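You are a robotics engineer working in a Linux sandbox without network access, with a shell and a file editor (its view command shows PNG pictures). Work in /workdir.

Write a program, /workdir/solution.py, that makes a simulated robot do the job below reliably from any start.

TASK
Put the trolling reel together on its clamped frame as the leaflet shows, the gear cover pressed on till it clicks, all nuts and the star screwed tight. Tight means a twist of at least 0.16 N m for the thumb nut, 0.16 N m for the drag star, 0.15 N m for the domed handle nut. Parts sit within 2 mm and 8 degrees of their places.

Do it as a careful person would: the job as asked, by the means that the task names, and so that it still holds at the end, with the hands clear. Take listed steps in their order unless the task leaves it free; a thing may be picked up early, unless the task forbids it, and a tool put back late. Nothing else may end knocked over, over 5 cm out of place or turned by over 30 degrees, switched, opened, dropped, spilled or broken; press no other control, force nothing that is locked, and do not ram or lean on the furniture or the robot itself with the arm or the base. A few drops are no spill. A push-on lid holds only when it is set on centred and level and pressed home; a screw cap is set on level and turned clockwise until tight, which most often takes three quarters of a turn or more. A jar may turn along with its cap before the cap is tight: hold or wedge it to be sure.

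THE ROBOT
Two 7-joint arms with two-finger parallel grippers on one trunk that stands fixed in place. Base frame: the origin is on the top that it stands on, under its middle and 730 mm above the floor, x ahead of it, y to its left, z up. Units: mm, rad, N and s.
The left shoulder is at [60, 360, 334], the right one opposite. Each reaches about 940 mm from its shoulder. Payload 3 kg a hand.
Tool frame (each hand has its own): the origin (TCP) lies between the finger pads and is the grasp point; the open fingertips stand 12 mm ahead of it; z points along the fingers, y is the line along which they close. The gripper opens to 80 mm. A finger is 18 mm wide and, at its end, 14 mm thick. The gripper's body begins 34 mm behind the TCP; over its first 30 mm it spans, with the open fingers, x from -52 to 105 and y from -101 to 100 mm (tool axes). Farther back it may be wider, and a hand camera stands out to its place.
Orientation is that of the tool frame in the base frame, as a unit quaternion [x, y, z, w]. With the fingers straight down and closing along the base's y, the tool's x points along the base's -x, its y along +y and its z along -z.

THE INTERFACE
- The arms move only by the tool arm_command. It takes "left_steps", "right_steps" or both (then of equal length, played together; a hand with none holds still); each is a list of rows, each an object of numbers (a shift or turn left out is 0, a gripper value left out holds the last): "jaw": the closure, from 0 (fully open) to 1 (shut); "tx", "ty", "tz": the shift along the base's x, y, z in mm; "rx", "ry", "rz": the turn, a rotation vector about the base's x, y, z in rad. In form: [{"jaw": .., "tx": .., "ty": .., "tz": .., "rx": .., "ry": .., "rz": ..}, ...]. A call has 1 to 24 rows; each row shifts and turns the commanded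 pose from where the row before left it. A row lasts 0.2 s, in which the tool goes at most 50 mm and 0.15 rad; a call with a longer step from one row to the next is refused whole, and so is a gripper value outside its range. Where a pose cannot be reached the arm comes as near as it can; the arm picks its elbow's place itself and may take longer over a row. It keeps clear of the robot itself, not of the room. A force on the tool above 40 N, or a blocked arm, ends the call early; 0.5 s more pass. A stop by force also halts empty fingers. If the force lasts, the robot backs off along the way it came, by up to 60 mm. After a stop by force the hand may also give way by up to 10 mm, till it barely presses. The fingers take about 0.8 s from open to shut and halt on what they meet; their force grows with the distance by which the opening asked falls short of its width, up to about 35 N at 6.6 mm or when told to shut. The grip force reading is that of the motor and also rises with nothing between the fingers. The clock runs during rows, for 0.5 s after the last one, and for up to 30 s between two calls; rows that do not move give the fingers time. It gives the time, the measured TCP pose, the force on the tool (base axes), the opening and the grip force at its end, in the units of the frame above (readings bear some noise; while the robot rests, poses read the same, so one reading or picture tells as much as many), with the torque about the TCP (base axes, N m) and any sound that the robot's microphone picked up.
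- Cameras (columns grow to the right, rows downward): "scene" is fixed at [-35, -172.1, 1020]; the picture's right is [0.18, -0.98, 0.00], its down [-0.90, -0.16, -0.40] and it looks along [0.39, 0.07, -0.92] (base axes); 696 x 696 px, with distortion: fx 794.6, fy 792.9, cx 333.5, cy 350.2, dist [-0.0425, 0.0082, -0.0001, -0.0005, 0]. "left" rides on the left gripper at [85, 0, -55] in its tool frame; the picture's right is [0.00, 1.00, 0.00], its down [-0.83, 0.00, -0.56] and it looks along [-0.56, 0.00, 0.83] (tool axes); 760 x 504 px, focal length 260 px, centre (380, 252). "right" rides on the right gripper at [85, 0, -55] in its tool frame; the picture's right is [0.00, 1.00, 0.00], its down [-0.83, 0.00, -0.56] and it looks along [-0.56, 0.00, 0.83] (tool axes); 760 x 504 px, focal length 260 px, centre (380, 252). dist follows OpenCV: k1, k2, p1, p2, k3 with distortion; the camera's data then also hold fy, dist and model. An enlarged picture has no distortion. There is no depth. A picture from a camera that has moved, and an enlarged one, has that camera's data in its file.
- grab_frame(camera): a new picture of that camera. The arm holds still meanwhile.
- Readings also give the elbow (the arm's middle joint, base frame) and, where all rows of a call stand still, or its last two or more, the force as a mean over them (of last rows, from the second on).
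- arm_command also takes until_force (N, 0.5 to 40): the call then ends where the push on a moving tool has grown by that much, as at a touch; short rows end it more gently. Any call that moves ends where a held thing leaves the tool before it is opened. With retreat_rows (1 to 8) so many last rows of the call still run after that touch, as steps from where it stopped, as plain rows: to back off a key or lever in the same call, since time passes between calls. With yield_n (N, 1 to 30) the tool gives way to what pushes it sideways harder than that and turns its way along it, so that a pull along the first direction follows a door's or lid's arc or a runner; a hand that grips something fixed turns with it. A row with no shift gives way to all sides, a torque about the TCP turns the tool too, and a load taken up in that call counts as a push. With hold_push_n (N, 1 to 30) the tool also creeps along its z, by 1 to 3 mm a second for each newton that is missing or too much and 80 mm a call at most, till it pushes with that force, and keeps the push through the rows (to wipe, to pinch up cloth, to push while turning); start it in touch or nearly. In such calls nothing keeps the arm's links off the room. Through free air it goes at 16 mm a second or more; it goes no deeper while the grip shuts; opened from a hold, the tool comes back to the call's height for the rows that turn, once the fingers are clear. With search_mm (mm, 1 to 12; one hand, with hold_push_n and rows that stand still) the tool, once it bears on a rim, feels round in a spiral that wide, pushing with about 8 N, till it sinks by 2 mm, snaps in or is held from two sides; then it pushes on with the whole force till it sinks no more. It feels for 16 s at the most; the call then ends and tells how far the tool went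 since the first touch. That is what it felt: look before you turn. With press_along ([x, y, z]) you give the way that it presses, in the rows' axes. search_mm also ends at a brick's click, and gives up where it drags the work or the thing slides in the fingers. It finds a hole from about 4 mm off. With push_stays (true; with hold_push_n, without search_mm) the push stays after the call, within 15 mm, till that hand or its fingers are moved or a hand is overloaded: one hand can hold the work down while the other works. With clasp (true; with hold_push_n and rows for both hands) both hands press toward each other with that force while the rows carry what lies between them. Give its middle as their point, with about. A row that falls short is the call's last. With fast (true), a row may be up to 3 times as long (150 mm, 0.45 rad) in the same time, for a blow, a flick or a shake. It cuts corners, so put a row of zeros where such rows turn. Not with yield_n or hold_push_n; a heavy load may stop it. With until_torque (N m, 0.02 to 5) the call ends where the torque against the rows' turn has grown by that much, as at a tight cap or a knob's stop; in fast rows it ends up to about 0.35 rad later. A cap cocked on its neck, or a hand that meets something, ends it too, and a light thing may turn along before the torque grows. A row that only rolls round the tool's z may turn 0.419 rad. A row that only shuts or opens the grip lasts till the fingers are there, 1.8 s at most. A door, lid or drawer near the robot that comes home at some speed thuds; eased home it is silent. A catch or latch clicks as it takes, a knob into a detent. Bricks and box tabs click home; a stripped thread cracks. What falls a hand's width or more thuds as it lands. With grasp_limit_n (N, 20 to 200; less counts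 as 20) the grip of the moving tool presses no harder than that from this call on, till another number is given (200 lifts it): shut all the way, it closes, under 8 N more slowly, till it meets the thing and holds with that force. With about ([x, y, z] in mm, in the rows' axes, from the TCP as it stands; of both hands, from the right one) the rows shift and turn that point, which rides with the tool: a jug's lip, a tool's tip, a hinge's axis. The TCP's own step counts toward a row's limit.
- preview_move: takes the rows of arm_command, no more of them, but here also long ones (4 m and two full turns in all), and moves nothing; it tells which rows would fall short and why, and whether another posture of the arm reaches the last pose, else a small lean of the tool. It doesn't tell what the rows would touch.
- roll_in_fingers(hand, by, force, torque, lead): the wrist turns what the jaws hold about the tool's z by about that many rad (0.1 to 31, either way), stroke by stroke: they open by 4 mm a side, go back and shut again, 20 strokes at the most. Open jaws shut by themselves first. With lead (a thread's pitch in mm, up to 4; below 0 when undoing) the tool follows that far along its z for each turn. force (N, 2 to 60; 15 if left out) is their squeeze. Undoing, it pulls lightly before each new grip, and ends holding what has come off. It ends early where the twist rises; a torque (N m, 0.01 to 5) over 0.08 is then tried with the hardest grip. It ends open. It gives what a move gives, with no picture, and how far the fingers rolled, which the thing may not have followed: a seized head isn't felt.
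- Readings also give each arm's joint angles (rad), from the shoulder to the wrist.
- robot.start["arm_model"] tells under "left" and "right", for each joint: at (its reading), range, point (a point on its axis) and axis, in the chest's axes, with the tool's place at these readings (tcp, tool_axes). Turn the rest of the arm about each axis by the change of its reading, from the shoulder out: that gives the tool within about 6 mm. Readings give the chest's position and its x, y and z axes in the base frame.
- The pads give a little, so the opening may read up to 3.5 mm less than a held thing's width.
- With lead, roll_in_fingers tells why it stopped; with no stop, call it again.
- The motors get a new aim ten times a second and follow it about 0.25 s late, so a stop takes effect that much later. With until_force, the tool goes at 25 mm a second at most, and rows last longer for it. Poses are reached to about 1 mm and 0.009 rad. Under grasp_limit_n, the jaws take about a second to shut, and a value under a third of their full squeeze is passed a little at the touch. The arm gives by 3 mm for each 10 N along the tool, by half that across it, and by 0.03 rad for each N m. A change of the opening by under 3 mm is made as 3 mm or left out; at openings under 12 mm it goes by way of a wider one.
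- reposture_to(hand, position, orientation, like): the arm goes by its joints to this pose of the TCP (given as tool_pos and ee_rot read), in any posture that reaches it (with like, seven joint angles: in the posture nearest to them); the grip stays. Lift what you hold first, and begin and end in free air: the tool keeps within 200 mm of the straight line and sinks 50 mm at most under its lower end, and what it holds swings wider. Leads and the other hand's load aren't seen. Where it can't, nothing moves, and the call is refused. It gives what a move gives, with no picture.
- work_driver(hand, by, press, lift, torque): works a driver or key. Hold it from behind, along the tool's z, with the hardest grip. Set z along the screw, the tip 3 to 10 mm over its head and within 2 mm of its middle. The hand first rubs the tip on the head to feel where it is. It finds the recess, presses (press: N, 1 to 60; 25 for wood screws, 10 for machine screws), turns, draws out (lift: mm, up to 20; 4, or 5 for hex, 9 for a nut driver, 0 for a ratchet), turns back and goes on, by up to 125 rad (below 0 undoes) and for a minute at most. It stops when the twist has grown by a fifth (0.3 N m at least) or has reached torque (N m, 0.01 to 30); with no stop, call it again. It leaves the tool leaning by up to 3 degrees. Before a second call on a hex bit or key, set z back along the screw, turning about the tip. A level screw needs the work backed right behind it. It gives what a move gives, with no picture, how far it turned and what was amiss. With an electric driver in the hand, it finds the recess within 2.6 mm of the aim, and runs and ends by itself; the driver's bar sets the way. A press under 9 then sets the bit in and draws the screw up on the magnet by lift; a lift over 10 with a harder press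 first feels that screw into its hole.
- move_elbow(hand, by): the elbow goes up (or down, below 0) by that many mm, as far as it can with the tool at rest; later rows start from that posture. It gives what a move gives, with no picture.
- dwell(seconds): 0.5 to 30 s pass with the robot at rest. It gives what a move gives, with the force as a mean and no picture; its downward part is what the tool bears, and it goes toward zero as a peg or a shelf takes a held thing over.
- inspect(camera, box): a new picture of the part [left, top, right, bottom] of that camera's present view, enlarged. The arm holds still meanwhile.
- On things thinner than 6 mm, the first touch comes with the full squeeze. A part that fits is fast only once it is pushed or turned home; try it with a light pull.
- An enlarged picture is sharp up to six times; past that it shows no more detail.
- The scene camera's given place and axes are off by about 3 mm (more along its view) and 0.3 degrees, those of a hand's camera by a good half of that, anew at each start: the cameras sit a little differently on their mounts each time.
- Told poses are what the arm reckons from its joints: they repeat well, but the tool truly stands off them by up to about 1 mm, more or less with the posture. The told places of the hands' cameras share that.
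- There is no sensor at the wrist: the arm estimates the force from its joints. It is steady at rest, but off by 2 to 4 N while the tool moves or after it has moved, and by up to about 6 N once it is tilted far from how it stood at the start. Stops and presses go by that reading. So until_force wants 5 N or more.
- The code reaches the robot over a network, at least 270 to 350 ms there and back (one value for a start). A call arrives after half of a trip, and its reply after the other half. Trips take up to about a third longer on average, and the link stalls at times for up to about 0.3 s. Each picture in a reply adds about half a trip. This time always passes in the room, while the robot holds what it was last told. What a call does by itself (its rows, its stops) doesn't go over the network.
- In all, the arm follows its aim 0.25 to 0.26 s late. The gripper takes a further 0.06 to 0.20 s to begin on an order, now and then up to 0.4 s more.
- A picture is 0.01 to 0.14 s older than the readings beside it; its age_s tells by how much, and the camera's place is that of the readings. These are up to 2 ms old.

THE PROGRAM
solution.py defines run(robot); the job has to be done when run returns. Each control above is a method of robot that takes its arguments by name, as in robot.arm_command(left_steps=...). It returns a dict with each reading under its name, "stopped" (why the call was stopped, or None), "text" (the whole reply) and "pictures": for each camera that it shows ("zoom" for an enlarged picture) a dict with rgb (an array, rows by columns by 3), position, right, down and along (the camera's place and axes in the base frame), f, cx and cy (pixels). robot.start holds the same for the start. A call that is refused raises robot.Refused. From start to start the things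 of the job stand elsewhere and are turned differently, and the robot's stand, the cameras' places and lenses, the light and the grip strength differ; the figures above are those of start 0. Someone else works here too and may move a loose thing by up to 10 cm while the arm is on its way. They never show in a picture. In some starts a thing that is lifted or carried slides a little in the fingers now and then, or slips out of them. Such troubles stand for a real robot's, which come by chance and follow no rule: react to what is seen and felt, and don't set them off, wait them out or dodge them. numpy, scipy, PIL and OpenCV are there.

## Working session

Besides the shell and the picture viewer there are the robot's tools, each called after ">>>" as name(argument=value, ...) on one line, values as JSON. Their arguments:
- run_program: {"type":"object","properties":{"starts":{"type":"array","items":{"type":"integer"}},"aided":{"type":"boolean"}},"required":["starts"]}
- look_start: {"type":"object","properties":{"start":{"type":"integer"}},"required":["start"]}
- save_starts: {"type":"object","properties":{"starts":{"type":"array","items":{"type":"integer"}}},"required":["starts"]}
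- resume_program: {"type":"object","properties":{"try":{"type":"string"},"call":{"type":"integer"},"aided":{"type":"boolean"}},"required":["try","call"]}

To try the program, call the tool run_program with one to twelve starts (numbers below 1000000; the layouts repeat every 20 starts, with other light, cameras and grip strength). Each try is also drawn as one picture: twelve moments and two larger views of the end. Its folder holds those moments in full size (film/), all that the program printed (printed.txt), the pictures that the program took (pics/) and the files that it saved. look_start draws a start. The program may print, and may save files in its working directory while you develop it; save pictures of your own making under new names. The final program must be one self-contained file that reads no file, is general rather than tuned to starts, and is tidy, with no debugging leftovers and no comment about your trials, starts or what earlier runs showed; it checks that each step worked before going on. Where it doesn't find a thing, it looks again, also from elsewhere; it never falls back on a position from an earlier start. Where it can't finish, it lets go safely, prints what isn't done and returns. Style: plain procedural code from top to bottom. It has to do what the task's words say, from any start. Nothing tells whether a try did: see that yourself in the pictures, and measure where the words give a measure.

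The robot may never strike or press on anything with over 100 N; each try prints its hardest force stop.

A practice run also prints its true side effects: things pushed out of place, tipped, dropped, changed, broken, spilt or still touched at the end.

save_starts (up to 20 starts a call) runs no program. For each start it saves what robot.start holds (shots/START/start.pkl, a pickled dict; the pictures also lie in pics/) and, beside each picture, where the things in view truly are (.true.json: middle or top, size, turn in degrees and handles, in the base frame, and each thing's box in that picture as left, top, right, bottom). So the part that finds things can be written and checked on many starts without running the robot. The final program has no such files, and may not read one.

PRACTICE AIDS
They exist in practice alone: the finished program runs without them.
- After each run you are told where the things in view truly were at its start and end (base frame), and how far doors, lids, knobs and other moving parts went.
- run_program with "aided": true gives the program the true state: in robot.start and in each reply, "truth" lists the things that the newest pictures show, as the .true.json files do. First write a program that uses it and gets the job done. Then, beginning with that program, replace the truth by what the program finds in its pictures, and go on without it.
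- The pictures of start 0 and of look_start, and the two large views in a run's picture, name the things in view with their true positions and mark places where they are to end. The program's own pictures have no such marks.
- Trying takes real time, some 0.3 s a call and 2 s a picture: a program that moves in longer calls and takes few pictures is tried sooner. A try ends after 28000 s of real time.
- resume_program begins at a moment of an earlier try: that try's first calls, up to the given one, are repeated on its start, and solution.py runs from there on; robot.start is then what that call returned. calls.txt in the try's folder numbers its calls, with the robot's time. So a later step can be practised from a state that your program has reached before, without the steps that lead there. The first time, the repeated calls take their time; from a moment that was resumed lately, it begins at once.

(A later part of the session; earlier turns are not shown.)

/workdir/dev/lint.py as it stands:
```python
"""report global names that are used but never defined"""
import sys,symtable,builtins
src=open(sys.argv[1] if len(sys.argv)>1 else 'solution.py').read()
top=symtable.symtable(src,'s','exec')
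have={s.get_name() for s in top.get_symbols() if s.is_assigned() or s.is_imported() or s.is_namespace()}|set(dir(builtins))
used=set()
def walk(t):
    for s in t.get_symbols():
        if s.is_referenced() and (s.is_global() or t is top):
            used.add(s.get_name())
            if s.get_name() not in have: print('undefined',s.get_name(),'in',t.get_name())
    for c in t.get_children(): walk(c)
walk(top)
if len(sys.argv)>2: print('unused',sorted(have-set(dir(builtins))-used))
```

View /workdir/runs/031_start93/film/05_512s.png

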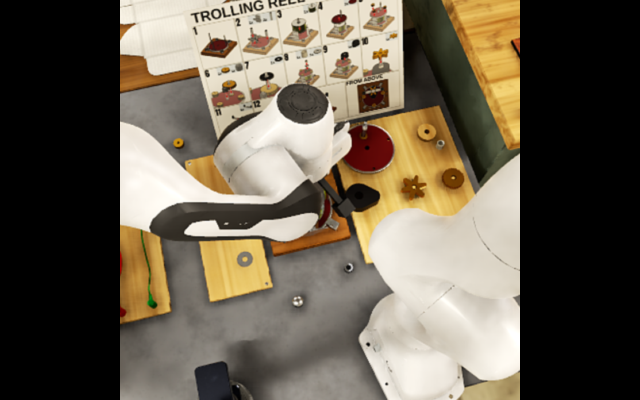

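```bash
cd /workdir; ls; ls dev; wc -l dev/src/*; cat dev/build.sh
```

```text
dev
pics
runs
shots
solution.py
start0
v
L.sh
M.sh
O.py
V.py
build.sh
e1.py
e10.py
e2.py
e3.py
e4.py
e5.py
e6.py
e7.py
e8.py
e9.py
ed.py
lib0.py
lib1.py
lint.py
mock.py
mont.py
probe_show.py
resume
src
src_ctx3
stats.py
survey1.py
survey2.py
t1.py
t10.py
t11.py
t12.py
t13.py
t14.py
t15.py
t16.py
t17.py
t18.py
t19.py
t2.py
t20.py
t21.py
t22.py
t23.py
t24.py
t25.py
t26.py
t27.py
t28.py
t29.py
t3.py
t30.py
t31.py
t32.py
t33.py
t34.py
t35.py
t36.py
t37.py
t38.py
t39.py
t4.py
t40.py
t41.py
t42.py
t43.py
t5.py
t6.py
t7.py
t8.py
t9.py
vt.py
x_probe.py
zdev.py
   77 dev/src/a_head.py
  129 dev/src/b_shapes.py
   49 dev/src/b_smap.py
  233 dev/src/c_find.py
  103 dev/src/c_fit.py
  338 dev/src/d_arm.py
  247 dev/src/e_plan.py
  168 dev/src/f_look.py
  378 dev/src/g_job.py
 1722 total
#!/bin/bash
# build.sh [extra files]: dev build;  build.sh final
cd /workdir
if [ "$1" = final ]; then cat dev/src/*.py > solution.py; else cat dev/src/*.py dev/zdev.py "$@" > solution.py; fi
python3 dev/lint.py
```

```bash
cd /workdir/dev/src; cat e_plan*
```

```text
# ---------------------------------------------------------------------------------------------------- planning

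YAWS = np.arange(0, 360, 15)
ENDS, SIDES = np.array([90, 270]), np.array([0, 180])  # turns of the tool that close it along a part's x, or along its y
# Ways to hold each part: turns of the tool, the place between the pads, the fingertips' height over the part's bottom.
# A part is put on the reel in the first of its ways; the others serve to get it out of a tight place.
GRIPS = {"foot": [(np.r_[ENDS, SIDES], (0, 0), 40)], "pillar": [(YAWS, (0, 0), 39)], "spool": [(YAWS, (0, 0), 68)],
         "head plate": [(YAWS, SHAFT, 35)], "thumb nut": [(YAWS, (0, 0), 2.5)], "main gear": [(YAWS, (0, 0), -4)],
         "pinion": [(YAWS, (0, 0), 2.5)], "black washer": [(YAWS, (0, 0), -5)], "steel washer": [(YAWS, (0, 0), -4)],
         "sleeve": [(YAWS, (0, 0), 3)], "star": [(YAWS[::4], (0, 0), -3)], "domed nut": [(YAWS, (0, 0), 2.5)],
         "cover": [(np.r_[SIDES, SIDES + 12, SIDES - 12], (0, 0), 15),
                   (np.r_[SIDES + 24, SIDES - 24], (0, 0), 11), (np.r_[ENDS, ENDS + 15, ENDS - 15], (-8.3, 0), 11)],
         "handle": [(ENDS, (0, 0), 0.5), *[(YAWS, (0, y), 10) for y in (-48, 48)]]}
PITCHES = (0, 10, -10, 20, -20, 30, -30, 38, -38, 45, -45, 48, 52, -52, 58)
SIDE_PITCHES = (75, -75, 90, -90, 105, -105, -125, -132, 160, -160, 180)  # for parts that lie or are upside down
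ROUND = ("pillar", "spool", "thumb nut", "main gear", "pinion", "black washer", "steel washer", "sleeve", "star", "domed nut")
TWIST, SIXTH = 0.17, 60 * DEG  # the torque in N m that counts as tight, and the turn from one arm of the star to the next
LEAST_PITCH, MOST_LEAN = -18, 24  # at a lower pitch the camera meets the table; a part set down with more lean may fall over


def leaflet_steps():
    """The leaflet's steps, in order.

    Each has its part's seat, the depth by which the part is let down on to it and how far it may be left to slide by
    itself. A threaded part also has its thread's lead and the height that it is then screwed down by.
    """
    steps = [("foot", RODS[0], 30, 75, 0), *[("pillar", rod, 30, 75, 10) for rod in RODS[1:]], ("spool", (0, 0), 21, 76, 0),
             ("head plate", (0, 0), 86, 27, 0), *[("thumb nut", rod, 99, 6, 0, 0.8, 5) for rod in RODS],
             ("main gear", SHAFT, 96, 60, 24), ("pinion", (0, 0), 94, 19, 14), ("black washer", SHAFT, 106, 50, 18),
             ("steel washer", SHAFT, 109, 47, 15), ("sleeve", SHAFT, 112, 44, 9), ("cover", SHAFT, 95.5, 61, 4),
             ("star", SHAFT, 134, 22, 0, 1.0, 6), ("handle", SHAFT, 142.5, 14, 0), ("domed nut", SHAFT, 152, 4, 0, 1.0, 6)]
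    return [SimpleNamespace(kind=kind, seat=job.frame @ shift(*place, height), depth=depth, drop=drop, thread=thread, part=None)
            for kind, place, height, depth, drop, *thread in steps]


def grip_pose(place, tips, yaw, pitch):
    """The tool's pose on a part. From above, the fingers' lowest corner is at the height of the tips."""
    if abs(pitch) > 60 * DEG:
        return shift(*place, tips + 7) @ downward(yaw, pitch) @ shift(z=-8)
    depth = 12 - 7 * np.cos(pitch) ** 4  # where the part's axis crosses the middle of the pads
    return (shift(*place, tips + (12 - depth) * np.cos(pitch) + 9 * abs(np.sin(pitch))) @ downward(yaw, pitch)
            @ shift(z=-depth))


def pinched(kind, grip):
    """The part's width between the pads, or 0 if they miss it or if the hand would touch it elsewhere."""
    points = placed(inverse(grip), SHAPES[kind].skin)
    near = (np.abs(points - [0, 0, 1.75]) < [9, 42, 9.75]).all(1)
    if near.sum() < 8 or abs(points[near, 1].max() + points[near, 1].min()) > 3:
        return 0
    width = np.ptp(points[near, 1])
    boxes = np.vstack([finger_boxes(width + 2), np.add(HAND_BOXES, [[-3], [3]])])
    return 0 if ((points[:, None] > boxes[:, 0]) & (points[:, None] < boxes[:, 1])).all(2).any() else width


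def grips_on(part):
    """The grips that suit the part as it lies, each with the tool's pose over it.

    The standing foot may also be taken askew; it then turns as the fingers shut.
    """
    shape, top, ways = SHAPES[part.kind], body(part)[:, 2].max(), []
    ground = np.where(job.heights < middle_of(part)[2], job.heights, job.ground)
    ends = [part.pose] + [part.pose @ turned_about(shape.middle * [0, 0, 1], (np.pi, 0, 0))] * (part.kind in REVERSIBLE)
    standing = max(end[2, 2] for end in ends) > 0.7
    skews = (0, 15, -15, 28, -28, 38, -38) if standing and part.kind == "foot" else [0]
    for end, skew, (number, (yaws, place, height)) in product(ends, skews, enumerate(GRIPS[part.kind])):
        end = end @ turn(z=skew * DEG)
        for yaw, pitch in product(ENDS if skew else yaws, PITCHES + (() if standing else SIDE_PITCHES)):
            grip = grip_pose(place, height, yaw * DEG, pitch * DEG)
            if (end @ grip)[2, 2] > -0.45 or abs((end @ grip)[2, 1]) > 0.3 or not (width := pinched(part.kind, grip)):
                continue
            tips = grid([-9, 0, 9], np.outer([-1, 1], width / 2 + np.array([0, 7, 14, 20])).ravel(), [12])
            rise = max(0.0, 0.7 - headroom(ground, (end @ grip)[None], tips)[0])
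            pose = shift(z=rise) @ end @ grip
            if rise == 0 or abs(pinched(part.kind, inverse(end) @ pose) - width) < 2:
                over = shift(z=max(24, top + 12 - placed(pose, tips)[:, 2].min())) @ pose
                ways.append(SimpleNamespace(end=end, grip=inverse(end) @ pose, over=over, width=width, yaw=yaw, pitch=pitch,
                                            span=2 * round(width / 2 + abs(skew) / 4), rise=rise, final=number == 0 and abs(pitch) <= 52,
                                            cost=10 * np.arccos(min(-pose[2, 2], 1)) + 10 * abs(pose[2, 1]) + rise / 3 + abs(skew) / 3))
    return ways


def picks(ways):
    """Those of the grips that the working hand can get to, each with its opening and cost; the cheapest first."""
    found = []
    for span, play_room in product({way.span for way in ways}, (14, 7)):
        alike, opening = [way for way in ways if way.span == span], min(span + play_room, 80)
        poses = np.array([np.linspace(way.end @ way.grip, way.over, 3) for way in alike])
        joints, grade = graded(poses, (min(way.width for way in alike), opening))
        costs = effort(poses[:, 2], joints[:, 2]) + 10 / grade.min(1).clip(1, 8) + (14 - play_room) / 5
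        found += [SimpleNamespace(**{**vars(way), "hand": job.hand, "opening": opening, "cost": way.cost + cost})
                  for way, cost, margins, angles in zip(alike, costs, grade, joints) if margins.min() and np.ptp(angles[:, 6]) < 1]
    return sorted(found, key=lambda way: way.cost)


def puts(seats, depth, drop, grip, width):
    """The ways to let a part down on to one of the seats, the cheapest first. Each tells how far short to let go."""
    shorts = np.unique(np.linspace(0, drop, 4))
    poses = np.array([[shift(z=rise) @ seat @ grip for rise in (*shorts, (drop + depth) / 2, depth + 10)] for seat in seats])
    joints, grade = graded(poses, (width, width + 7))
    ways = []
    for seat, angles, margins, cost in zip(seats, joints, grade, effort(poses[:, -1], joints[:, -1])):
        ways += [SimpleNamespace(seat=seat, short=short, cost=cost + 10 / min(margins[number:].min(), 8) + short / 5)
                 for number, short in enumerate(shorts) if margins[number:].min() and np.ptp(angles[number:, 6]) < 1]
    return sorted(ways, key=lambda way: way.cost)


def reel_puts(step, grip, width):
    turns = YAWS if step.kind in ROUND else SIDES if step.kind == "handle" else [0]
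    return puts([step.seat @ turn(z=yaw * DEG) for yaw in turns], step.depth, step.drop, grip, width)


def by_hands(function, *given):
    """The ways that the function finds for either hand, the cheapest first. A change of hands costs extra."""
    working, ways = job.hand, []
    for job.hand in HANDS:
        ways += [SimpleNamespace(**{**vars(way), "hand": job.hand, "cost": way.cost + 0.5 * (job.hand != working)})
                 for way in function(*given)]
    job.hand = working
    return sorted(ways, key=lambda way: way.cost)


def direct_picks(grips, step):
    """The picks from which the working hand can go on to put the part on the reel, with the cost of both."""
    found, put_costs = [], {}
    for way in picks([way for way in grips if way.final]):
        if found and way.cost > min(other.cost for other in found) - 1:
            break
        key = (way.pitch, 0 if step.kind in ROUND else way.yaw)
        if key not in put_costs:
            put_costs[key] = [put.cost for put in reel_puts(step, way.grip, way.width)[:1]]
        found += [SimpleNamespace(**{**vars(way), "cost": way.cost + cost + abs(way.pitch) / 20, "spot": None}) for cost in put_costs[key]]
    return found


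def free_spots(kind, near):
    """Level places with room for a part of this kind, apart from each other and from hard places; open ones near the point first."""
    size = int(SHAPES[kind].radius + 8) // 2 * 2 + 1
    level = cv2.dilate(job.maps[2], np.ones((size, size))) == cv2.erode(job.ground, np.ones((size, size)))
    rooms = [np.minimum(MAP_CELL * cv2.distanceTransform(np.uint8(job.maps[2] < top), cv2.DIST_L2, 3), 130) for top in (12, 32)]
    spots = placed(job.frame, grid(np.arange(-200, 171, 10), np.arange(-330, 291, 10), [0]))
    spots[:, 2] = job.ground[cells(spots)]
    reach = norm(spots[:, :2] - shoulder(job.hand)[:2])
    costs = norm(spots - near) / 150 - sum(rooms)[cells(spots)] / 40 + (np.abs(reach - 550) - 200).clip(0) / 20
    found = []
    for spot in spots[np.argsort(costs)]:
        if (level[cells(spot)] and spot[2] < 10 and all(norm(spot - other) > 70 for other in found)
                and all(norm(spot - other) > 170 for other in job.hard_places)):
            found.append(spot)
    return found


def tipping(pitch, rest):
    """How far to turn a part about the closing line to set it down upright (0), on its side (90) or upside down (180).

    The part is held at the pitch. In a steep grip it is set down leaning, and rights itself. None if that is too much.
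    """
    tip = min((rest, -rest), key=lambda tip: abs(wrapped(pitch + tip - 20, 360)))
    held = wrapped(pitch + tip, 360)
    return tip + np.clip(LEAST_PITCH - held, 0, MOST_LEAN) if -52 <= held <= 58 else None


def aside_puts(kind, spot, grip, width, tip):
    """The ways to set a part down on a spot, turned by the tip about the closing line. Tall parts are stood straight."""
    shape = SHAPES[kind]
    pose = turn(*(0 if kind in TALL and abs(tip) < 45 else tip * DEG) * grip[:3, 1]) @ shift(*-shape.middle)
    pose[2, 3] -= placed(pose, shape.skin)[:, 2].min()
    return puts([shift(*spot) @ turn(z=yaw * DEG) @ pose for yaw in YAWS], 25, 0, grip, width)


def at_rest(kind, pose):
    """The pose that a part takes when it is let go in this one."""
    shape, axis = SHAPES[kind], pose[:3, 2]
    righted = unit(axis * ([0, 0, 1] if abs(axis[2]) > 0.7 else [1, 1, 0]))
    level = turned_about(placed(pose, shape.middle), unit(np.cross(axis, righted)) * np.arccos(min(axis @ righted, 1))) @ pose
    return shift(z=placed(pose, shape.skin)[:, 2].min() - placed(level, shape.skin)[:, 2].min()) @ level


def aside_picks(grips, part, step, rest):
    """The best pick to set the part down in that rest, at a spot from which it can go on to the reel or to a better rest."""
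    ways = picks([way for way in grips if tipping(way.pitch, rest) is not None])
    ways = sorted({(way.pitch, way.final): way for way in reversed(ways)}.values(), key=lambda way: way.cost)
    found = []
    for number, spot in enumerate(free_spots(part.kind, part.pose[:3, 3])[:8]):
        options = [(way, aside_puts(part.kind, spot, way.grip, way.width, tipping(way.pitch, rest))) for way in ways[:3]]
        for way, put in [(way, put) for way, some in options for put in some[:1 if part.kind in ROUND and not rest else 12:3]][:5]:
            later = grips_on(SimpleNamespace(kind=part.kind, pose=at_rest(part.kind, put.seat)))
            onward = (by_hands(picks, [grip for grip in later if tipping(grip.pitch, rest - 90) is not None]) if rest
                      else by_hands(direct_picks, later, step))
            found += [SimpleNamespace(**{**vars(way), "cost": way.cost + put.cost + then.cost, "spot": put.seat}) for then in onward[:1]]
            if onward and onward[0].cost < 10 + 3 * number:
                return found
    return found


def plan_for(part, step, aside):
    """The best way to take the part: for the reel if that can be done, or else to set it down elsewhere, as upright as may be."""
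    update_maps(without=part)
    ways = []
    for offset in (0, 5, -5) if part.kind in ROUND and part.kind != "star" else [0]:  # finer turns of the tool, where needed
        grips = [] if ways else grips_on(SimpleNamespace(kind=part.kind, pose=part.pose @ turn(z=offset * DEG)))
        if grips:
            ways = [] if aside else by_hands(direct_picks, grips, step)
            for rest in (0, 90, 180)[:1 + round(np.arccos(np.clip(max(way.end[2, 2] for way in grips), -1, 1)) / (90 * DEG))]:
                if not ways or not rest and ways[0].cost > 24:
                    ways += by_hands(aside_picks, grips, part, step, rest)
    update_maps()
    return min(ways, key=lambda way: way.cost, default=None)


def shut_in(part):
    """Whether the part will be much harder to take than now, or in few ways only, once the reel has grown up to its step."""
    before = job.steps[:max(number for number, step in enumerate(job.steps) if step.kind == part.kind)]
    grips, parts, reel, costs = grips_on(part), job.parts, job.reel, []
    later = [other for other in parts if other.kind == part.kind or all(step.kind != other.kind for step in before)]
    for job.parts, job.reel in ((later, [SimpleNamespace(kind=step.kind, pose=step.seat) for step in before]), (parts, reel)):
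        update_maps(without=part)
        costs.append([way.cost for way in by_hands(picks, grips)] + [99])
    return len(costs[0]) < 10 or costs[0][0] > costs[1][0] + 4


def screw_grip(step, height, yaw, pitch):
    """The tool's pose for screwing the step's part, which stands at this height.

    The fingertips keep clear of the handle under the domed nut, and an upright hand passes over the shaft beside a thumb nut.
    """
    _, place, tips = GRIPS[step.kind][0]
    lowest = step.seat[2, 3] + (3.5 if step.kind == "thumb nut" and not pitch else -1 if step.kind == "domed nut" else -10)
    return shift(*step.seat[:2, 3]) @ grip_pose(place, max(height + tips, lowest), yaw, pitch)


def strokes(step, opening):
    """The clear strokes for screwing the step's part: pitch, first yaw and sweep. The cheapest come first."""
    pose, spacing = step.part.pose, 60 if step.kind == "star" else 5  # the fingers go between the star's arms
    yaws, found = yaw_of(pose) + np.arange(0, 360, 5) * DEG, []
    for pitch in np.array([0, 10, -10, 15, -15, 20, -20, 25, -25, 30, -30]) * DEG:
        poses = np.array([[screw_grip(step, step.seat[2, 3] + rise, yaw, pitch) for rise in (-step.thread[1], 0, 20)] for yaw in yaws])
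        joints, grade = graded(poses, opening)
        costs = effort(poses[:, 2], joints[:, 2]) / 2 + 20 * abs(pitch)
        for margin, first in product((4, 2), range(0, len(yaws), spacing // 5)):
            clear = (grade.min(1) >= margin) & (np.abs(joints[:, 0, 6] - np.roll(joints[:, 0, 6], 1)) < 1)
            sweep = 5 * (np.argmin(np.r_[clear[first - np.arange(61)], False]) - 1) // spacing * spacing
            if sweep >= 15:
                found.append(SimpleNamespace(pitch=pitch, yaw=yaws[first], sweep=sweep * DEG, cost=costs[first] + 400 / sweep + 24 / margin))
    return sorted(found, key=lambda stroke: stroke.cost)
```

```bash
cd /workdir/dev/src; cat a_head.py b_smap.py d_arm.py
```

```text
"""Puts the trolling reel together on its clamped frame, in the order of the leaflet.

Every part is found by laying the edges of its model over pictures from the hand's camera. A part that lies
badly is first stood upright on a free spot. Each part is looked at again before it is gripped, while it is held
and after it is put on. Lengths are in mm, angles in rad, poses are 4 x 4 matrices in the base frame.
"""
from itertools import product
from types import SimpleNamespace

import cv2
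import numpy as np
from scipy.spatial.transform import Rotation

job = SimpleNamespace()  # what is known so far: readings, the frame's pose, the parts and the obstacle maps
DEG = np.pi / 180


class Setback(Exception):
    """A step did not work out."""


# ---------------------------------------------------------------------------------------------------- poses

def shift(x=0.0, y=0.0, z=0.0):
    pose = np.eye(4)
    pose[:3, 3] = x, y, z
    return pose


def turn(x=0.0, y=0.0, z=0.0):
    """The pose of a turn by the rotation vector (x, y, z)."""
    pose = np.eye(4)
    pose[:3, :3] = cv2.Rodrigues(np.array([x, y, z], float))[0]
    return pose


def turned_about(point, vector):
    return shift(*point) @ turn(*vector) @ shift(*-np.asarray(point))


def placed(pose, points):
    return np.asarray(points, float) @ pose[:3, :3].T + pose[:3, 3]


def inverse(pose):
    return np.linalg.inv(pose)


def difference(start, goal):
    """The shift and the rotation vector that lead from one pose to another."""
    return goal[:3, 3] - start[:3, 3], Rotation.from_matrix(goal[:3, :3] @ start[:3, :3].T).as_rotvec()


def yaw_of(pose):
    return np.arctan2(-pose[0, 1], pose[1, 1])


def norm(vectors):
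    return np.linalg.norm(vectors, axis=-1)


def unit(vectors):
    return vectors / np.maximum(norm(vectors), 1e-9)[..., None]


def wrapped(angle, period=2 * np.pi):
    return (angle + period / 2) % period - period / 2


def grid(*axes):
    return np.stack(np.meshgrid(*axes, indexing="ij"), -1).reshape(-1, len(axes)).astype(float)


def downward(yaw, pitch=0.0):
    """The tool pointing down, pitched about its closing line. A pitch above zero lifts the camera's side."""
    return turn(z=yaw) @ turn(y=np.pi + pitch)



# ---------------------------------------------------------------------------------------------------- the workplace

MAP_CORNER, MAP_CELL, MAP_SHAPE = np.array([-300, -1200]), 2.0, (650, 1200)
# The furniture round the frame, in the frame's axes: left, right, front, back and height of each block.
FURNITURE = [(-140, 172, 102, 225, 8), (-140, 170, -353, -91, 8), (-140, 172, 302, 900, 8),  # boards
             (-130, 150, 318, 900, 40), (-10, 900, -900, -405, 180),  # the neighbour's things and the bench
             (-80, 80, -80, 80, 22), (-122, -92, -131, -123, 16), (-122, -92, -207, -199, 16)]  # frame's base, ribs
# Round fixtures: place, radius and height of the pegs, the spool's stand and the frame's clamps.
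PEGS = [(-10, -235, 4, 26), (-10, -322, 4, 26), (10, 125, 4, 28), (10, 190, 4, 28), (145, 165, 3, 20), (75, 125, 3, 20),
        (75, 190, 3, 20), (110, -305, 20, 20), *[(x, y, 16, 42) for x in (-49, 49) for y in (-49, 49)]]
LEAFLETS = [(-276, 150), (440, 900)]  # each leans away from its foot, between two sides
LEAFLET_FOOT, LEAFLET_SLOPE, LEAFLET_TOP = 184, 1.73, 275


def cells(points):
    index = np.rint((points[..., :2] - MAP_CORNER) / MAP_CELL).astype(int)
    return index[..., 0].clip(0, MAP_SHAPE[0] - 1), index[..., 1].clip(0, MAP_SHAPE[1] - 1)


def widened(heights, margin):
    size = 2 * round(margin / MAP_CELL) + 1
    return cv2.dilate(heights, cv2.getStructuringElement(cv2.MORPH_ELLIPSE, (size, size)))


def map_spots():
    return (MAP_CORNER + MAP_CELL * grid(*map(np.arange, MAP_SHAPE))).reshape(*MAP_SHAPE, 2)


def robot_map():
    """The height of the robot's own post, mast and feet, and of the scene camera where that stands low."""
    spots, camera = map_spots(), job.robot.start["pictures"]["scene"]["position"]
    x, y = spots[..., 0], np.abs(spots[..., 1])
    return np.select([(x < -10) & (y < 30), (norm(spots - camera[:2]) < 100) & (camera[2] < 750),
                      (np.hypot(x - 60, y - 360) < 88) | ((x < 50) & (np.abs(y - 360) < 98)),
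                      (norm(spots) < 35) | ((np.abs(x) < 72) & (y < 27)), norm(spots) < 52], [900, 900, 420, 108, 52]).astype(np.float32)


def fixture_map(pegs):
    """The height of all that stands fixed: the robot and the furniture round the frame."""
    x, y = np.moveaxis((map_spots() - job.frame[:2, 3]) @ job.frame[:2, :2], 2, 0)
    blocks = [(height, (x > left) & (x < right) & (y > front) & (y < back)) for left, right, front, back, height in FURNITURE]
    blocks += [(height, np.hypot(x - peg_x, y - peg_y) < radius) for peg_x, peg_y, radius, height in pegs]
    blocks += [(np.minimum((x - LEAFLET_FOOT) * LEAFLET_SLOPE, LEAFLET_TOP), (y > front) & (y < back)) for front, back in LEAFLETS]
    heights = robot_map()
    for height, where in blocks:
        np.maximum(heights, height * where, out=heights, casting="unsafe")
    return heights

# ---------------------------------------------------------------------------------------------------- the arm

HANDS = ("right", "left")
CAMERA = np.array([[0, -0.8266, -0.5628, 85], [1, 0, 0, 0], [0, -0.5628, 0.8266, -55], [0, 0, 0, 1]])
HAND_BOXES = [((-21, -101, -64), (21, 101, -34)), ((-32, -103, -104), (32, 103, -50)), ((-52, -22, -104), (-21, 22, -45)),
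              ((32, -8, -92), (70, 8, -58)), ((66, -14, -80), (105, 14, -36))]
FINGER_BOXES = [((-9, 0, -8), (9, 14, 12)), ((-10.5, 5, -20), (10.5, 20, -8)), ((-10.5, 5, -34), (10.5, 27, -20))]
HAND_CORNERS = np.array([(0, -100, -70), (0, 100, -70), (100, 0, -60), (0, 0, 0)])
MARGINS = (1, 2, 4, 8, 16)  # clearances that a pose is graded by


def call(name, **given):
    try:
        reply = getattr(job.robot, name)(**given)
    except job.robot.Refused as reason:
        raise Setback(f"the robot refused: {reason}") from None
    if "left_tool_pos" in reply:
        job.readings = reply
    job.clicked |= "snap" in reply["text"].partition("heard:")[2].partition("\n")[0]
    return reply


def reading(name):
    return np.array(job.readings[f"{job.hand}_{name}"], float)


def tool():
    pose = shift(*(reading("tool_pos") + job.biases[job.hand]))
    pose[:3, :3] = Rotation.from_quat(reading("ee_rot")).as_matrix()
    return pose


def other_hand():
    return HANDS[1 - HANDS.index(job.hand)]


def shoulder(hand):
    return np.add(job.arms[hand]["point"][0], job.chest)


def nearest_hand(point):
    return min(HANDS, key=lambda hand: norm(shoulder(hand) - point))


def chain(joints):
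    """For rows of joint angles: the joints' axes, points on them and the tool's poses."""
    arm = job.arms[job.hand]
    poses = np.tile(shift(*job.chest), (len(joints), 1, 1))
    axes, points = [], []
    for angles, axis, point in zip((joints - arm["at"]).T, unit(np.array(arm["axis"])), np.array(arm["point"])):
        axes.append(poses[:, :3, :3] @ axis)
        points.append(poses[:, :3, :3] @ point + poses[:, :3, 3])
        step = np.tile(np.eye(4), (len(joints), 1, 1))
        step[:, :3, :3] = Rotation.from_rotvec(np.outer(angles, axis)).as_matrix()
        step[:, :3, 3] = point - step[:, :3, :3] @ point
        poses = poses @ step
    home = shift(*arm["tcp"])
    home[:3, :3] = np.transpose(arm["tool_axes"])
    return np.stack(axes, 1), np.stack(points, 1), poses @ home


def postures(poses):
    """Joint angles with the elbow up for tool poses, and whether they reach them with some travel to spare.

    The elbow may fold a little past its limit here, as the robot makes up for that by swinging it aside.
    """
    poses = np.reshape(poses, (-1, 4, 4))
    side = 1 if job.hand == "right" else -1
    wrist = poses[:, :3, 3] - 207 * poses[:, :3, 2] - shoulder(job.hand)
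    bearing = np.arctan2(wrist[:, 1], wrist[:, 0])
    joints = np.tile([0, 0.1, 0, 2.1, 0, 0.9, 0], (len(poses), 1))
    joints[:, 0] = side * bearing
    joints[:, 6] = side * (bearing - np.arctan2(-poses[:, 0, 1], poses[:, 1, 1]))
    for _ in range(20):
        axes, points, reached = chain(joints)
        error = np.c_[(poses - reached)[:, :3, 3] / 300,
                      Rotation.from_matrix(poses[:, :3, :3] @ reached[:, :3, :3].transpose(0, 2, 1)).as_rotvec(),
                      -joints[:, 2]]
        slopes = np.concatenate([np.cross(axes, reached[:, None, :3, 3] - points) / 300, axes,
                                 np.tile(np.eye(7)[:, 2:3], (len(poses), 1, 1))], 2)
        step = np.linalg.solve(slopes @ slopes.transpose(0, 2, 1) + 1e-3 * np.eye(7), slopes @ error[..., None])[..., 0]
        joints += step / np.maximum(1, np.abs(step).max(1, keepdims=True) / 0.5)
    low, high = np.transpose(job.arms[job.hand]["range"])
    middle = (low[6] + high[6]) / 2
    joints[:, 6] = middle + wrapped(joints[:, 6] - middle)
    inside = (joints > low + [0.1, 0.1, 0, 0.35, 1.0, 0.7, 0.08]) & (joints < high - [0.1, 0.1, 0, -0.06, 1.0, 0.1, 0.08])
    return joints, inside.all(1) & (norm(error) < 0.01)


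def box_skin(low, high, spacing):
    points = grid(*[np.linspace(a, b, int(np.ceil((b - a) / spacing)) + 1) for a, b in zip(low, high)])
    return points[((points == low) | (points == high)).any(1)]


def finger_boxes(opening, spared=0.0):
    """The boxes of both fingers, without a layer of their inner sides. A pair of openings gives all that they sweep."""
    boxes = np.array(FINGER_BOXES, float)
    boxes[..., 1] = boxes[..., 1].clip(spared) + np.divide(opening, 2)
    return np.sort(np.vstack([boxes, boxes * [1, -1, 1]]), 1)


HAND_POINTS = np.vstack([box_skin(*box, 6) for box in HAND_BOXES] + [prism(-160, -104, circle(45)).edges[::2, 0]])


def update_maps(without=None):
    """Draws the obstacle maps anew from the fixtures and the parts, each widened by its margin."""
    job.heights = job.fixed.copy()
    for part in job.parts + job.reel:
        if part is not without:
            points = body(part)
            np.maximum.at(job.heights, cells(points), points[:, 2])
    job.maps = {margin: widened(np.maximum(job.heights, job.unseen), margin) for margin in MARGINS}
    job.link_maps = {}
    for hand in HANDS:
        (foot_x, foot_y), others = cells(shoulder(hand)), job.maps[16].copy()
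        others[:foot_x + 56, foot_y - 60:foot_y + 60] = 0  # the arm keeps its links off its own foot by itself
        job.link_maps[hand] = cv2.dilate(others, np.ones((41, 41)))


def headroom(heights, poses, points):
    """How far the lowest of the points stays above the height map, for each pose."""
    gaps = []
    for some in np.array_split(poses, 1 + len(poses) // 64):
        world = points @ some[:, :3, :3].transpose(0, 2, 1) + some[:, None, :3, 3]
        gaps.append((world[..., 2] - heights[cells(world)]).min(1))
    return np.concatenate(gaps)


def arm_clear(poses, joints):
    """In which of the poses the arm's links pass all obstacles, and arm and hand keep away from the other shoulder."""
    points = chain(joints)[1]
    links = np.stack([poses[:, :3, 3] - 210 * poses[:, :3, 2]]
                     + [points[:, 3] + share * (points[:, 4] - points[:, 3]) for share in (0.25, 0.5, 0.75, 1)], 1)
    corners = HAND_CORNERS @ poses[:, :3, :3].transpose(0, 2, 1) + poses[:, None, :3, 3]
    ahead, beside, above = np.moveaxis(links - shoulder(other_hand()), 2, 0)
    return ((links[..., 2] - job.link_maps[job.hand][cells(links)] > 60).all(1)
            & (np.hypot(ahead / np.interp(above, (-100, -15), (200, 260)), beside / 200) > 1).all(1)
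            & (norm((corners - shoulder(other_hand())) * [1, 1, 0.8]) > 160).all(1))


def clearance(poses, joints, opening, load=None):
    """The widest of MARGINS by which hand, arm and load pass all obstacles in each pose, or 0."""
    free = arm_clear(poses, joints)
    grade = np.zeros(len(poses))
    for margin in MARGINS:
        fingers = np.vstack([box_skin(*box, 4) for box in finger_boxes(opening, min(margin + 1.5, 13))])
        for shape, above in ((fingers, -0.6 if margin < 16 else 8), (HAND_POINTS, min(margin, 8)), (load, min(margin, 8))):
            if shape is not None and free.any():
                free[free] = headroom(job.maps[margin], poses[free], shape) > above
        grade[free] = margin
    return grade


def nearness(poses, other, distance, angle):
    """Which of the poses lie near the other one, which are turned like it and which are pitched like it."""
    return [norm(poses[:, :3, column] - other[:3, column]) < most for column, most in ((3, distance), (0, angle), (2, 0.1))]


def graded(poses, opening, load=None):
    """The postures for an array of poses of any shape, and their clearances, which are 0 out of reach."""
    flat = np.reshape(poses, (-1, 4, 4))
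    joints, reached = postures(flat)
    for hand, barred in job.barred:
        reached &= (hand != job.hand) | ~np.all(nearness(flat, barred, 25, 0.35), 0)
    grade = np.zeros(len(flat))
    if reached.any():
        grade[reached] = clearance(flat[reached], joints[reached], opening, load)
    return joints.reshape(*np.shape(poses)[:-2], 7), grade.reshape(np.shape(poses)[:-2])


def effort(poses, joints):
    """A cost for going to each pose. It grows with the joints' travel, near the elbow's limits and with each failure near that pose."""
    cost = np.abs(joints - reading("joint angles")).max(1) / 4 + 6 * (0.75 - joints[:, 3]).clip(0) + 30 * (joints[:, 3] - 2.9).clip(0)
    for hand, failed in job.failures:
        near, turned_alike, pitched_alike = nearness(poses, failed, 60, 0.6)
        cost += (hand == job.hand) * near * (1 + 3 * turned_alike * (1 + pitched_alike))
    return cost


def row_count(start, goal, pace=48.0, twist=0.145):
    move, spin = difference(start, goal)
    return max(norm(move) / pace, norm(spin) / twist)


def rows_between(start, goal, pace=48.0, twist=0.145):
    count = max(1, int(np.ceil(row_count(start, goal, pace, twist))))
    return [dict(zip(("tx", "ty", "tz", "rx", "ry", "rz"), np.hstack(difference(start, goal)) / count)) for _ in range(count)]


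def rows_down(depth, pace):
    return rows_between(np.eye(4), shift(z=-depth), pace)


def jaw_row(opening):
    return {"jaw": 1 - min(opening, 80) / 80}


def play(rows, **how):
    """Runs rows of any number. The reply is that of the last call; a stop ends them."""
    for first in range(0, len(rows), 24):
        reply = call("arm_command", **{job.hand + "_steps": rows[first:first + 24]}, **how)
        if reply["stopped"]:
            break
    return reply


def checked(reply):
    if reply["stopped"]:
        raise Setback(f"the hand was stopped: {reply['stopped']}")


def settle(goal):
    """Takes the tool straight to a pose nearby, and corrects it till it is there."""
    for share in (1, 0.6, 0.5):
        checked(play([{key: share * value for key, value in row.items()} for row in rows_between(tool(), goal)]))
        move, spin = difference(tool(), goal)
        if norm(move[:2]) < 0.6 and norm(spin) < 0.009:
            break
    if norm(move) > 3 or norm(spin) > 0.04:
        raise Setback("the hand fell short of its pose")


def corners(pose, joints, height):
    """Poses at the height over the given one, with their postures: right above it first, then aside and turned a little."""
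    if pose[2, 3] >= height:
        return [(pose, joints)]
    point = pose[:3, 3]
    away, out = [unit((point - shoulder(hand)) * [1, 1, 0]) for hand in (nearest_hand(point), job.hand)]
    asides = [0 * away] + [far * way for far in (20, 45, 80, 130) for way in (away, unit(away + [1, 0, 0]), -out)]
    poses = np.array([shift(*(aside + [0, 0, height - point[2]])) @ turned_about(point, (0, 0, yaw)) @ pose
                      for yaw in (0, 0.5, -0.5) for aside in asides])
    found, reached = postures(poses)
    reached &= (np.abs(found[:, 6] - joints[6]) < 2) & arm_clear(poses, found)
    return list(zip(poses[reached], found[reached]))


def swing(first, last):
    """The tool's poses, about a row apart, while the joints go evenly from one posture to another."""
    poses = chain(np.linspace(first, last, 21))[2]
    count = 20 * max(row_count(*pair) for pair in zip(poses, poses[1:]))
    return list(chain(np.linspace(first, last, int(1.1 * count) + 2)[1:])[2])


def passable_share(poses):
    """The share of the way through the poses that the robot itself finds it can go."""
    poses = [tool(), poses[0], *poses[1:-2][::1 + len(poses) // 20], *poses[-2:]]
    rows = [rows_between(*pair, 4000, 4)[0] for pair in zip(poses, poses[1:])]
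    trouble = call("preview_move", **{job.hand + "_steps": rows})["text"].partition("fall short: row")[2]
    if "no clear posture" in trouble:
        job.barred.append((job.hand, poses[-1]))
        raise Setback("the hand cannot reach its goal")
    return (int(trouble.replace(",", " ").split()[0]) - 1) / len(rows) if trouble else 1


def route(start, goal, opening, load):
    """The lowest clear way up, across by the joints and down: the poses from its first corner to its second."""
    def clear(poses, joints, width):
        aside = [norm(poses[:, :2, 3] - end[:2, 3]) + 100 * norm(poses[:, :3, 0] - end[:3, 0]) for end in (start, goal)]
        return (clearance(poses, joints, width, load) >= np.select([aside[0] < 5, np.minimum(*aside) < 30], [0, 1], margin)).all()

    def legs(end, joints, width):
        return (pair for pair in corners(end, joints, height)[:12] if clear(np.linspace(end, pair[0], 20), np.linspace(joints, pair[1], 20), width))

    (first, last), reached = postures([start, goal])
    if not reached[0] or abs(first[6] - reading("joint angles")[6]) > 2:
        first = reading("joint angles")
    lowest, previews = 0, 0
    if norm(goal[:2, 3] - start[:2, 3]) > 130:  # a long way also passes over parts that may have been moved into it
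        lowest = max([body(part)[:, 2].max() for part in job.parts] + [45]) + 12 + (15 if load is None else load[:, 2].max())
    for margin, height in product((16, 4), lowest + np.array([0, 40, 70, 110, 150, 190, 230, 280, 340, 400])):
        ups, downs = legs(start, first, reading("grip_width")), legs(goal, last, opening)
        up, down = next(ups, None), next(downs, None)
        while up and down and previews < 40:
            sweep = np.linspace(up[1], down[1], 8 + int(40 * np.abs(down[1] - up[1]).max()))
            if not clear(chain(sweep)[2], sweep, opening):
                break
            across = [up[0], *swing(up[1], down[1])[:-1], down[0]]
            share, previews = passable_share([*across, goal]), previews + 1
            if share == 1:
                return across
            up, down = (next(ups, None), down) if share < 0.5 else (up, next(downs, None))
    raise Setback("there is no clear way for the hand")


def raise_elbow():
    if chain(postures(tool())[0])[1][0, 3, 2] - reading("elbow")[2] > 30:
        checked(call("move_elbow", hand=job.hand, by=300))


def travel(goal, opening=None):
    """Takes the tool to a pose by a clear way, with what it holds. Empty fingers go to the opening as it sets off."""
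    job.aim, start = goal, tool()
    load = placed(inverse(job.held.grip), thinned(SHAPES[job.held.part.kind].skin, 3)) if job.held else None
    poses = route(start, goal, opening or reading("grip_width"), load)
    rows = rows_between(start, poses[0]) if poses[0][2, 3] > start[2, 3] else []
    if opening and abs(opening - reading("grip_width")) > 2:
        rows.append(jaw_row(opening))
    if rows:
        checked(play(rows))
    checked(play([row for pair in zip(poses, poses[1:]) for row in rows_between(*pair)]))
    raise_elbow()
    if row_count(tool(), poses[-1]) > 0.1:
        settle(poses[-1])
    if poses[-1][2, 3] > goal[2, 3]:
        checked(play(rows_between(tool(), goal)))


def travel_to_best(poses, costs, opening=None, margin=4):
    """Goes to the cheapest of the poses that the hand can get to, and gives its number."""
    joints, grade = graded(poses, opening or reading("grip_width"))
    for _ in range(6):
        total = np.where(grade >= margin, costs + effort(poses, joints) + 8 / np.maximum(grade, 1), np.inf)
        if np.isinf(total.min()):
            break
        try:
            travel(poses[total.argmin()], opening)
            return total.argmin()
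        except Setback:
            job.failures.append((job.hand, job.aim))
            grade[total.argmin()] = 0
            if job.readings["stopped"]:
                raise
    raise Setback("the hand found no place to go to")


def park():
    """Takes the working hand out of the way, to its own side, and farther back if the frame stands close to its shoulder."""
    side, foot = 1 if job.hand == "left" else -1, shoulder(job.hand)[:2]
    places = [(115, 600, 350)] * int(norm(job.frame[:2, 3] - foot) < 350) + [(bearing, 400, 400) for bearing in (85, 70, 55, 40, 25)]
    poses = [shift(*foot, height) @ turn(z=side * bearing * DEG) @ shift(x=out) @ downward(0) for bearing, out, height in places]
    travel_to_best(np.array(poses), 2.0 * np.arange(len(poses)), margin=16)


def use(hand):
    if hand != job.hand:
        park()
        job.hand = hand
```

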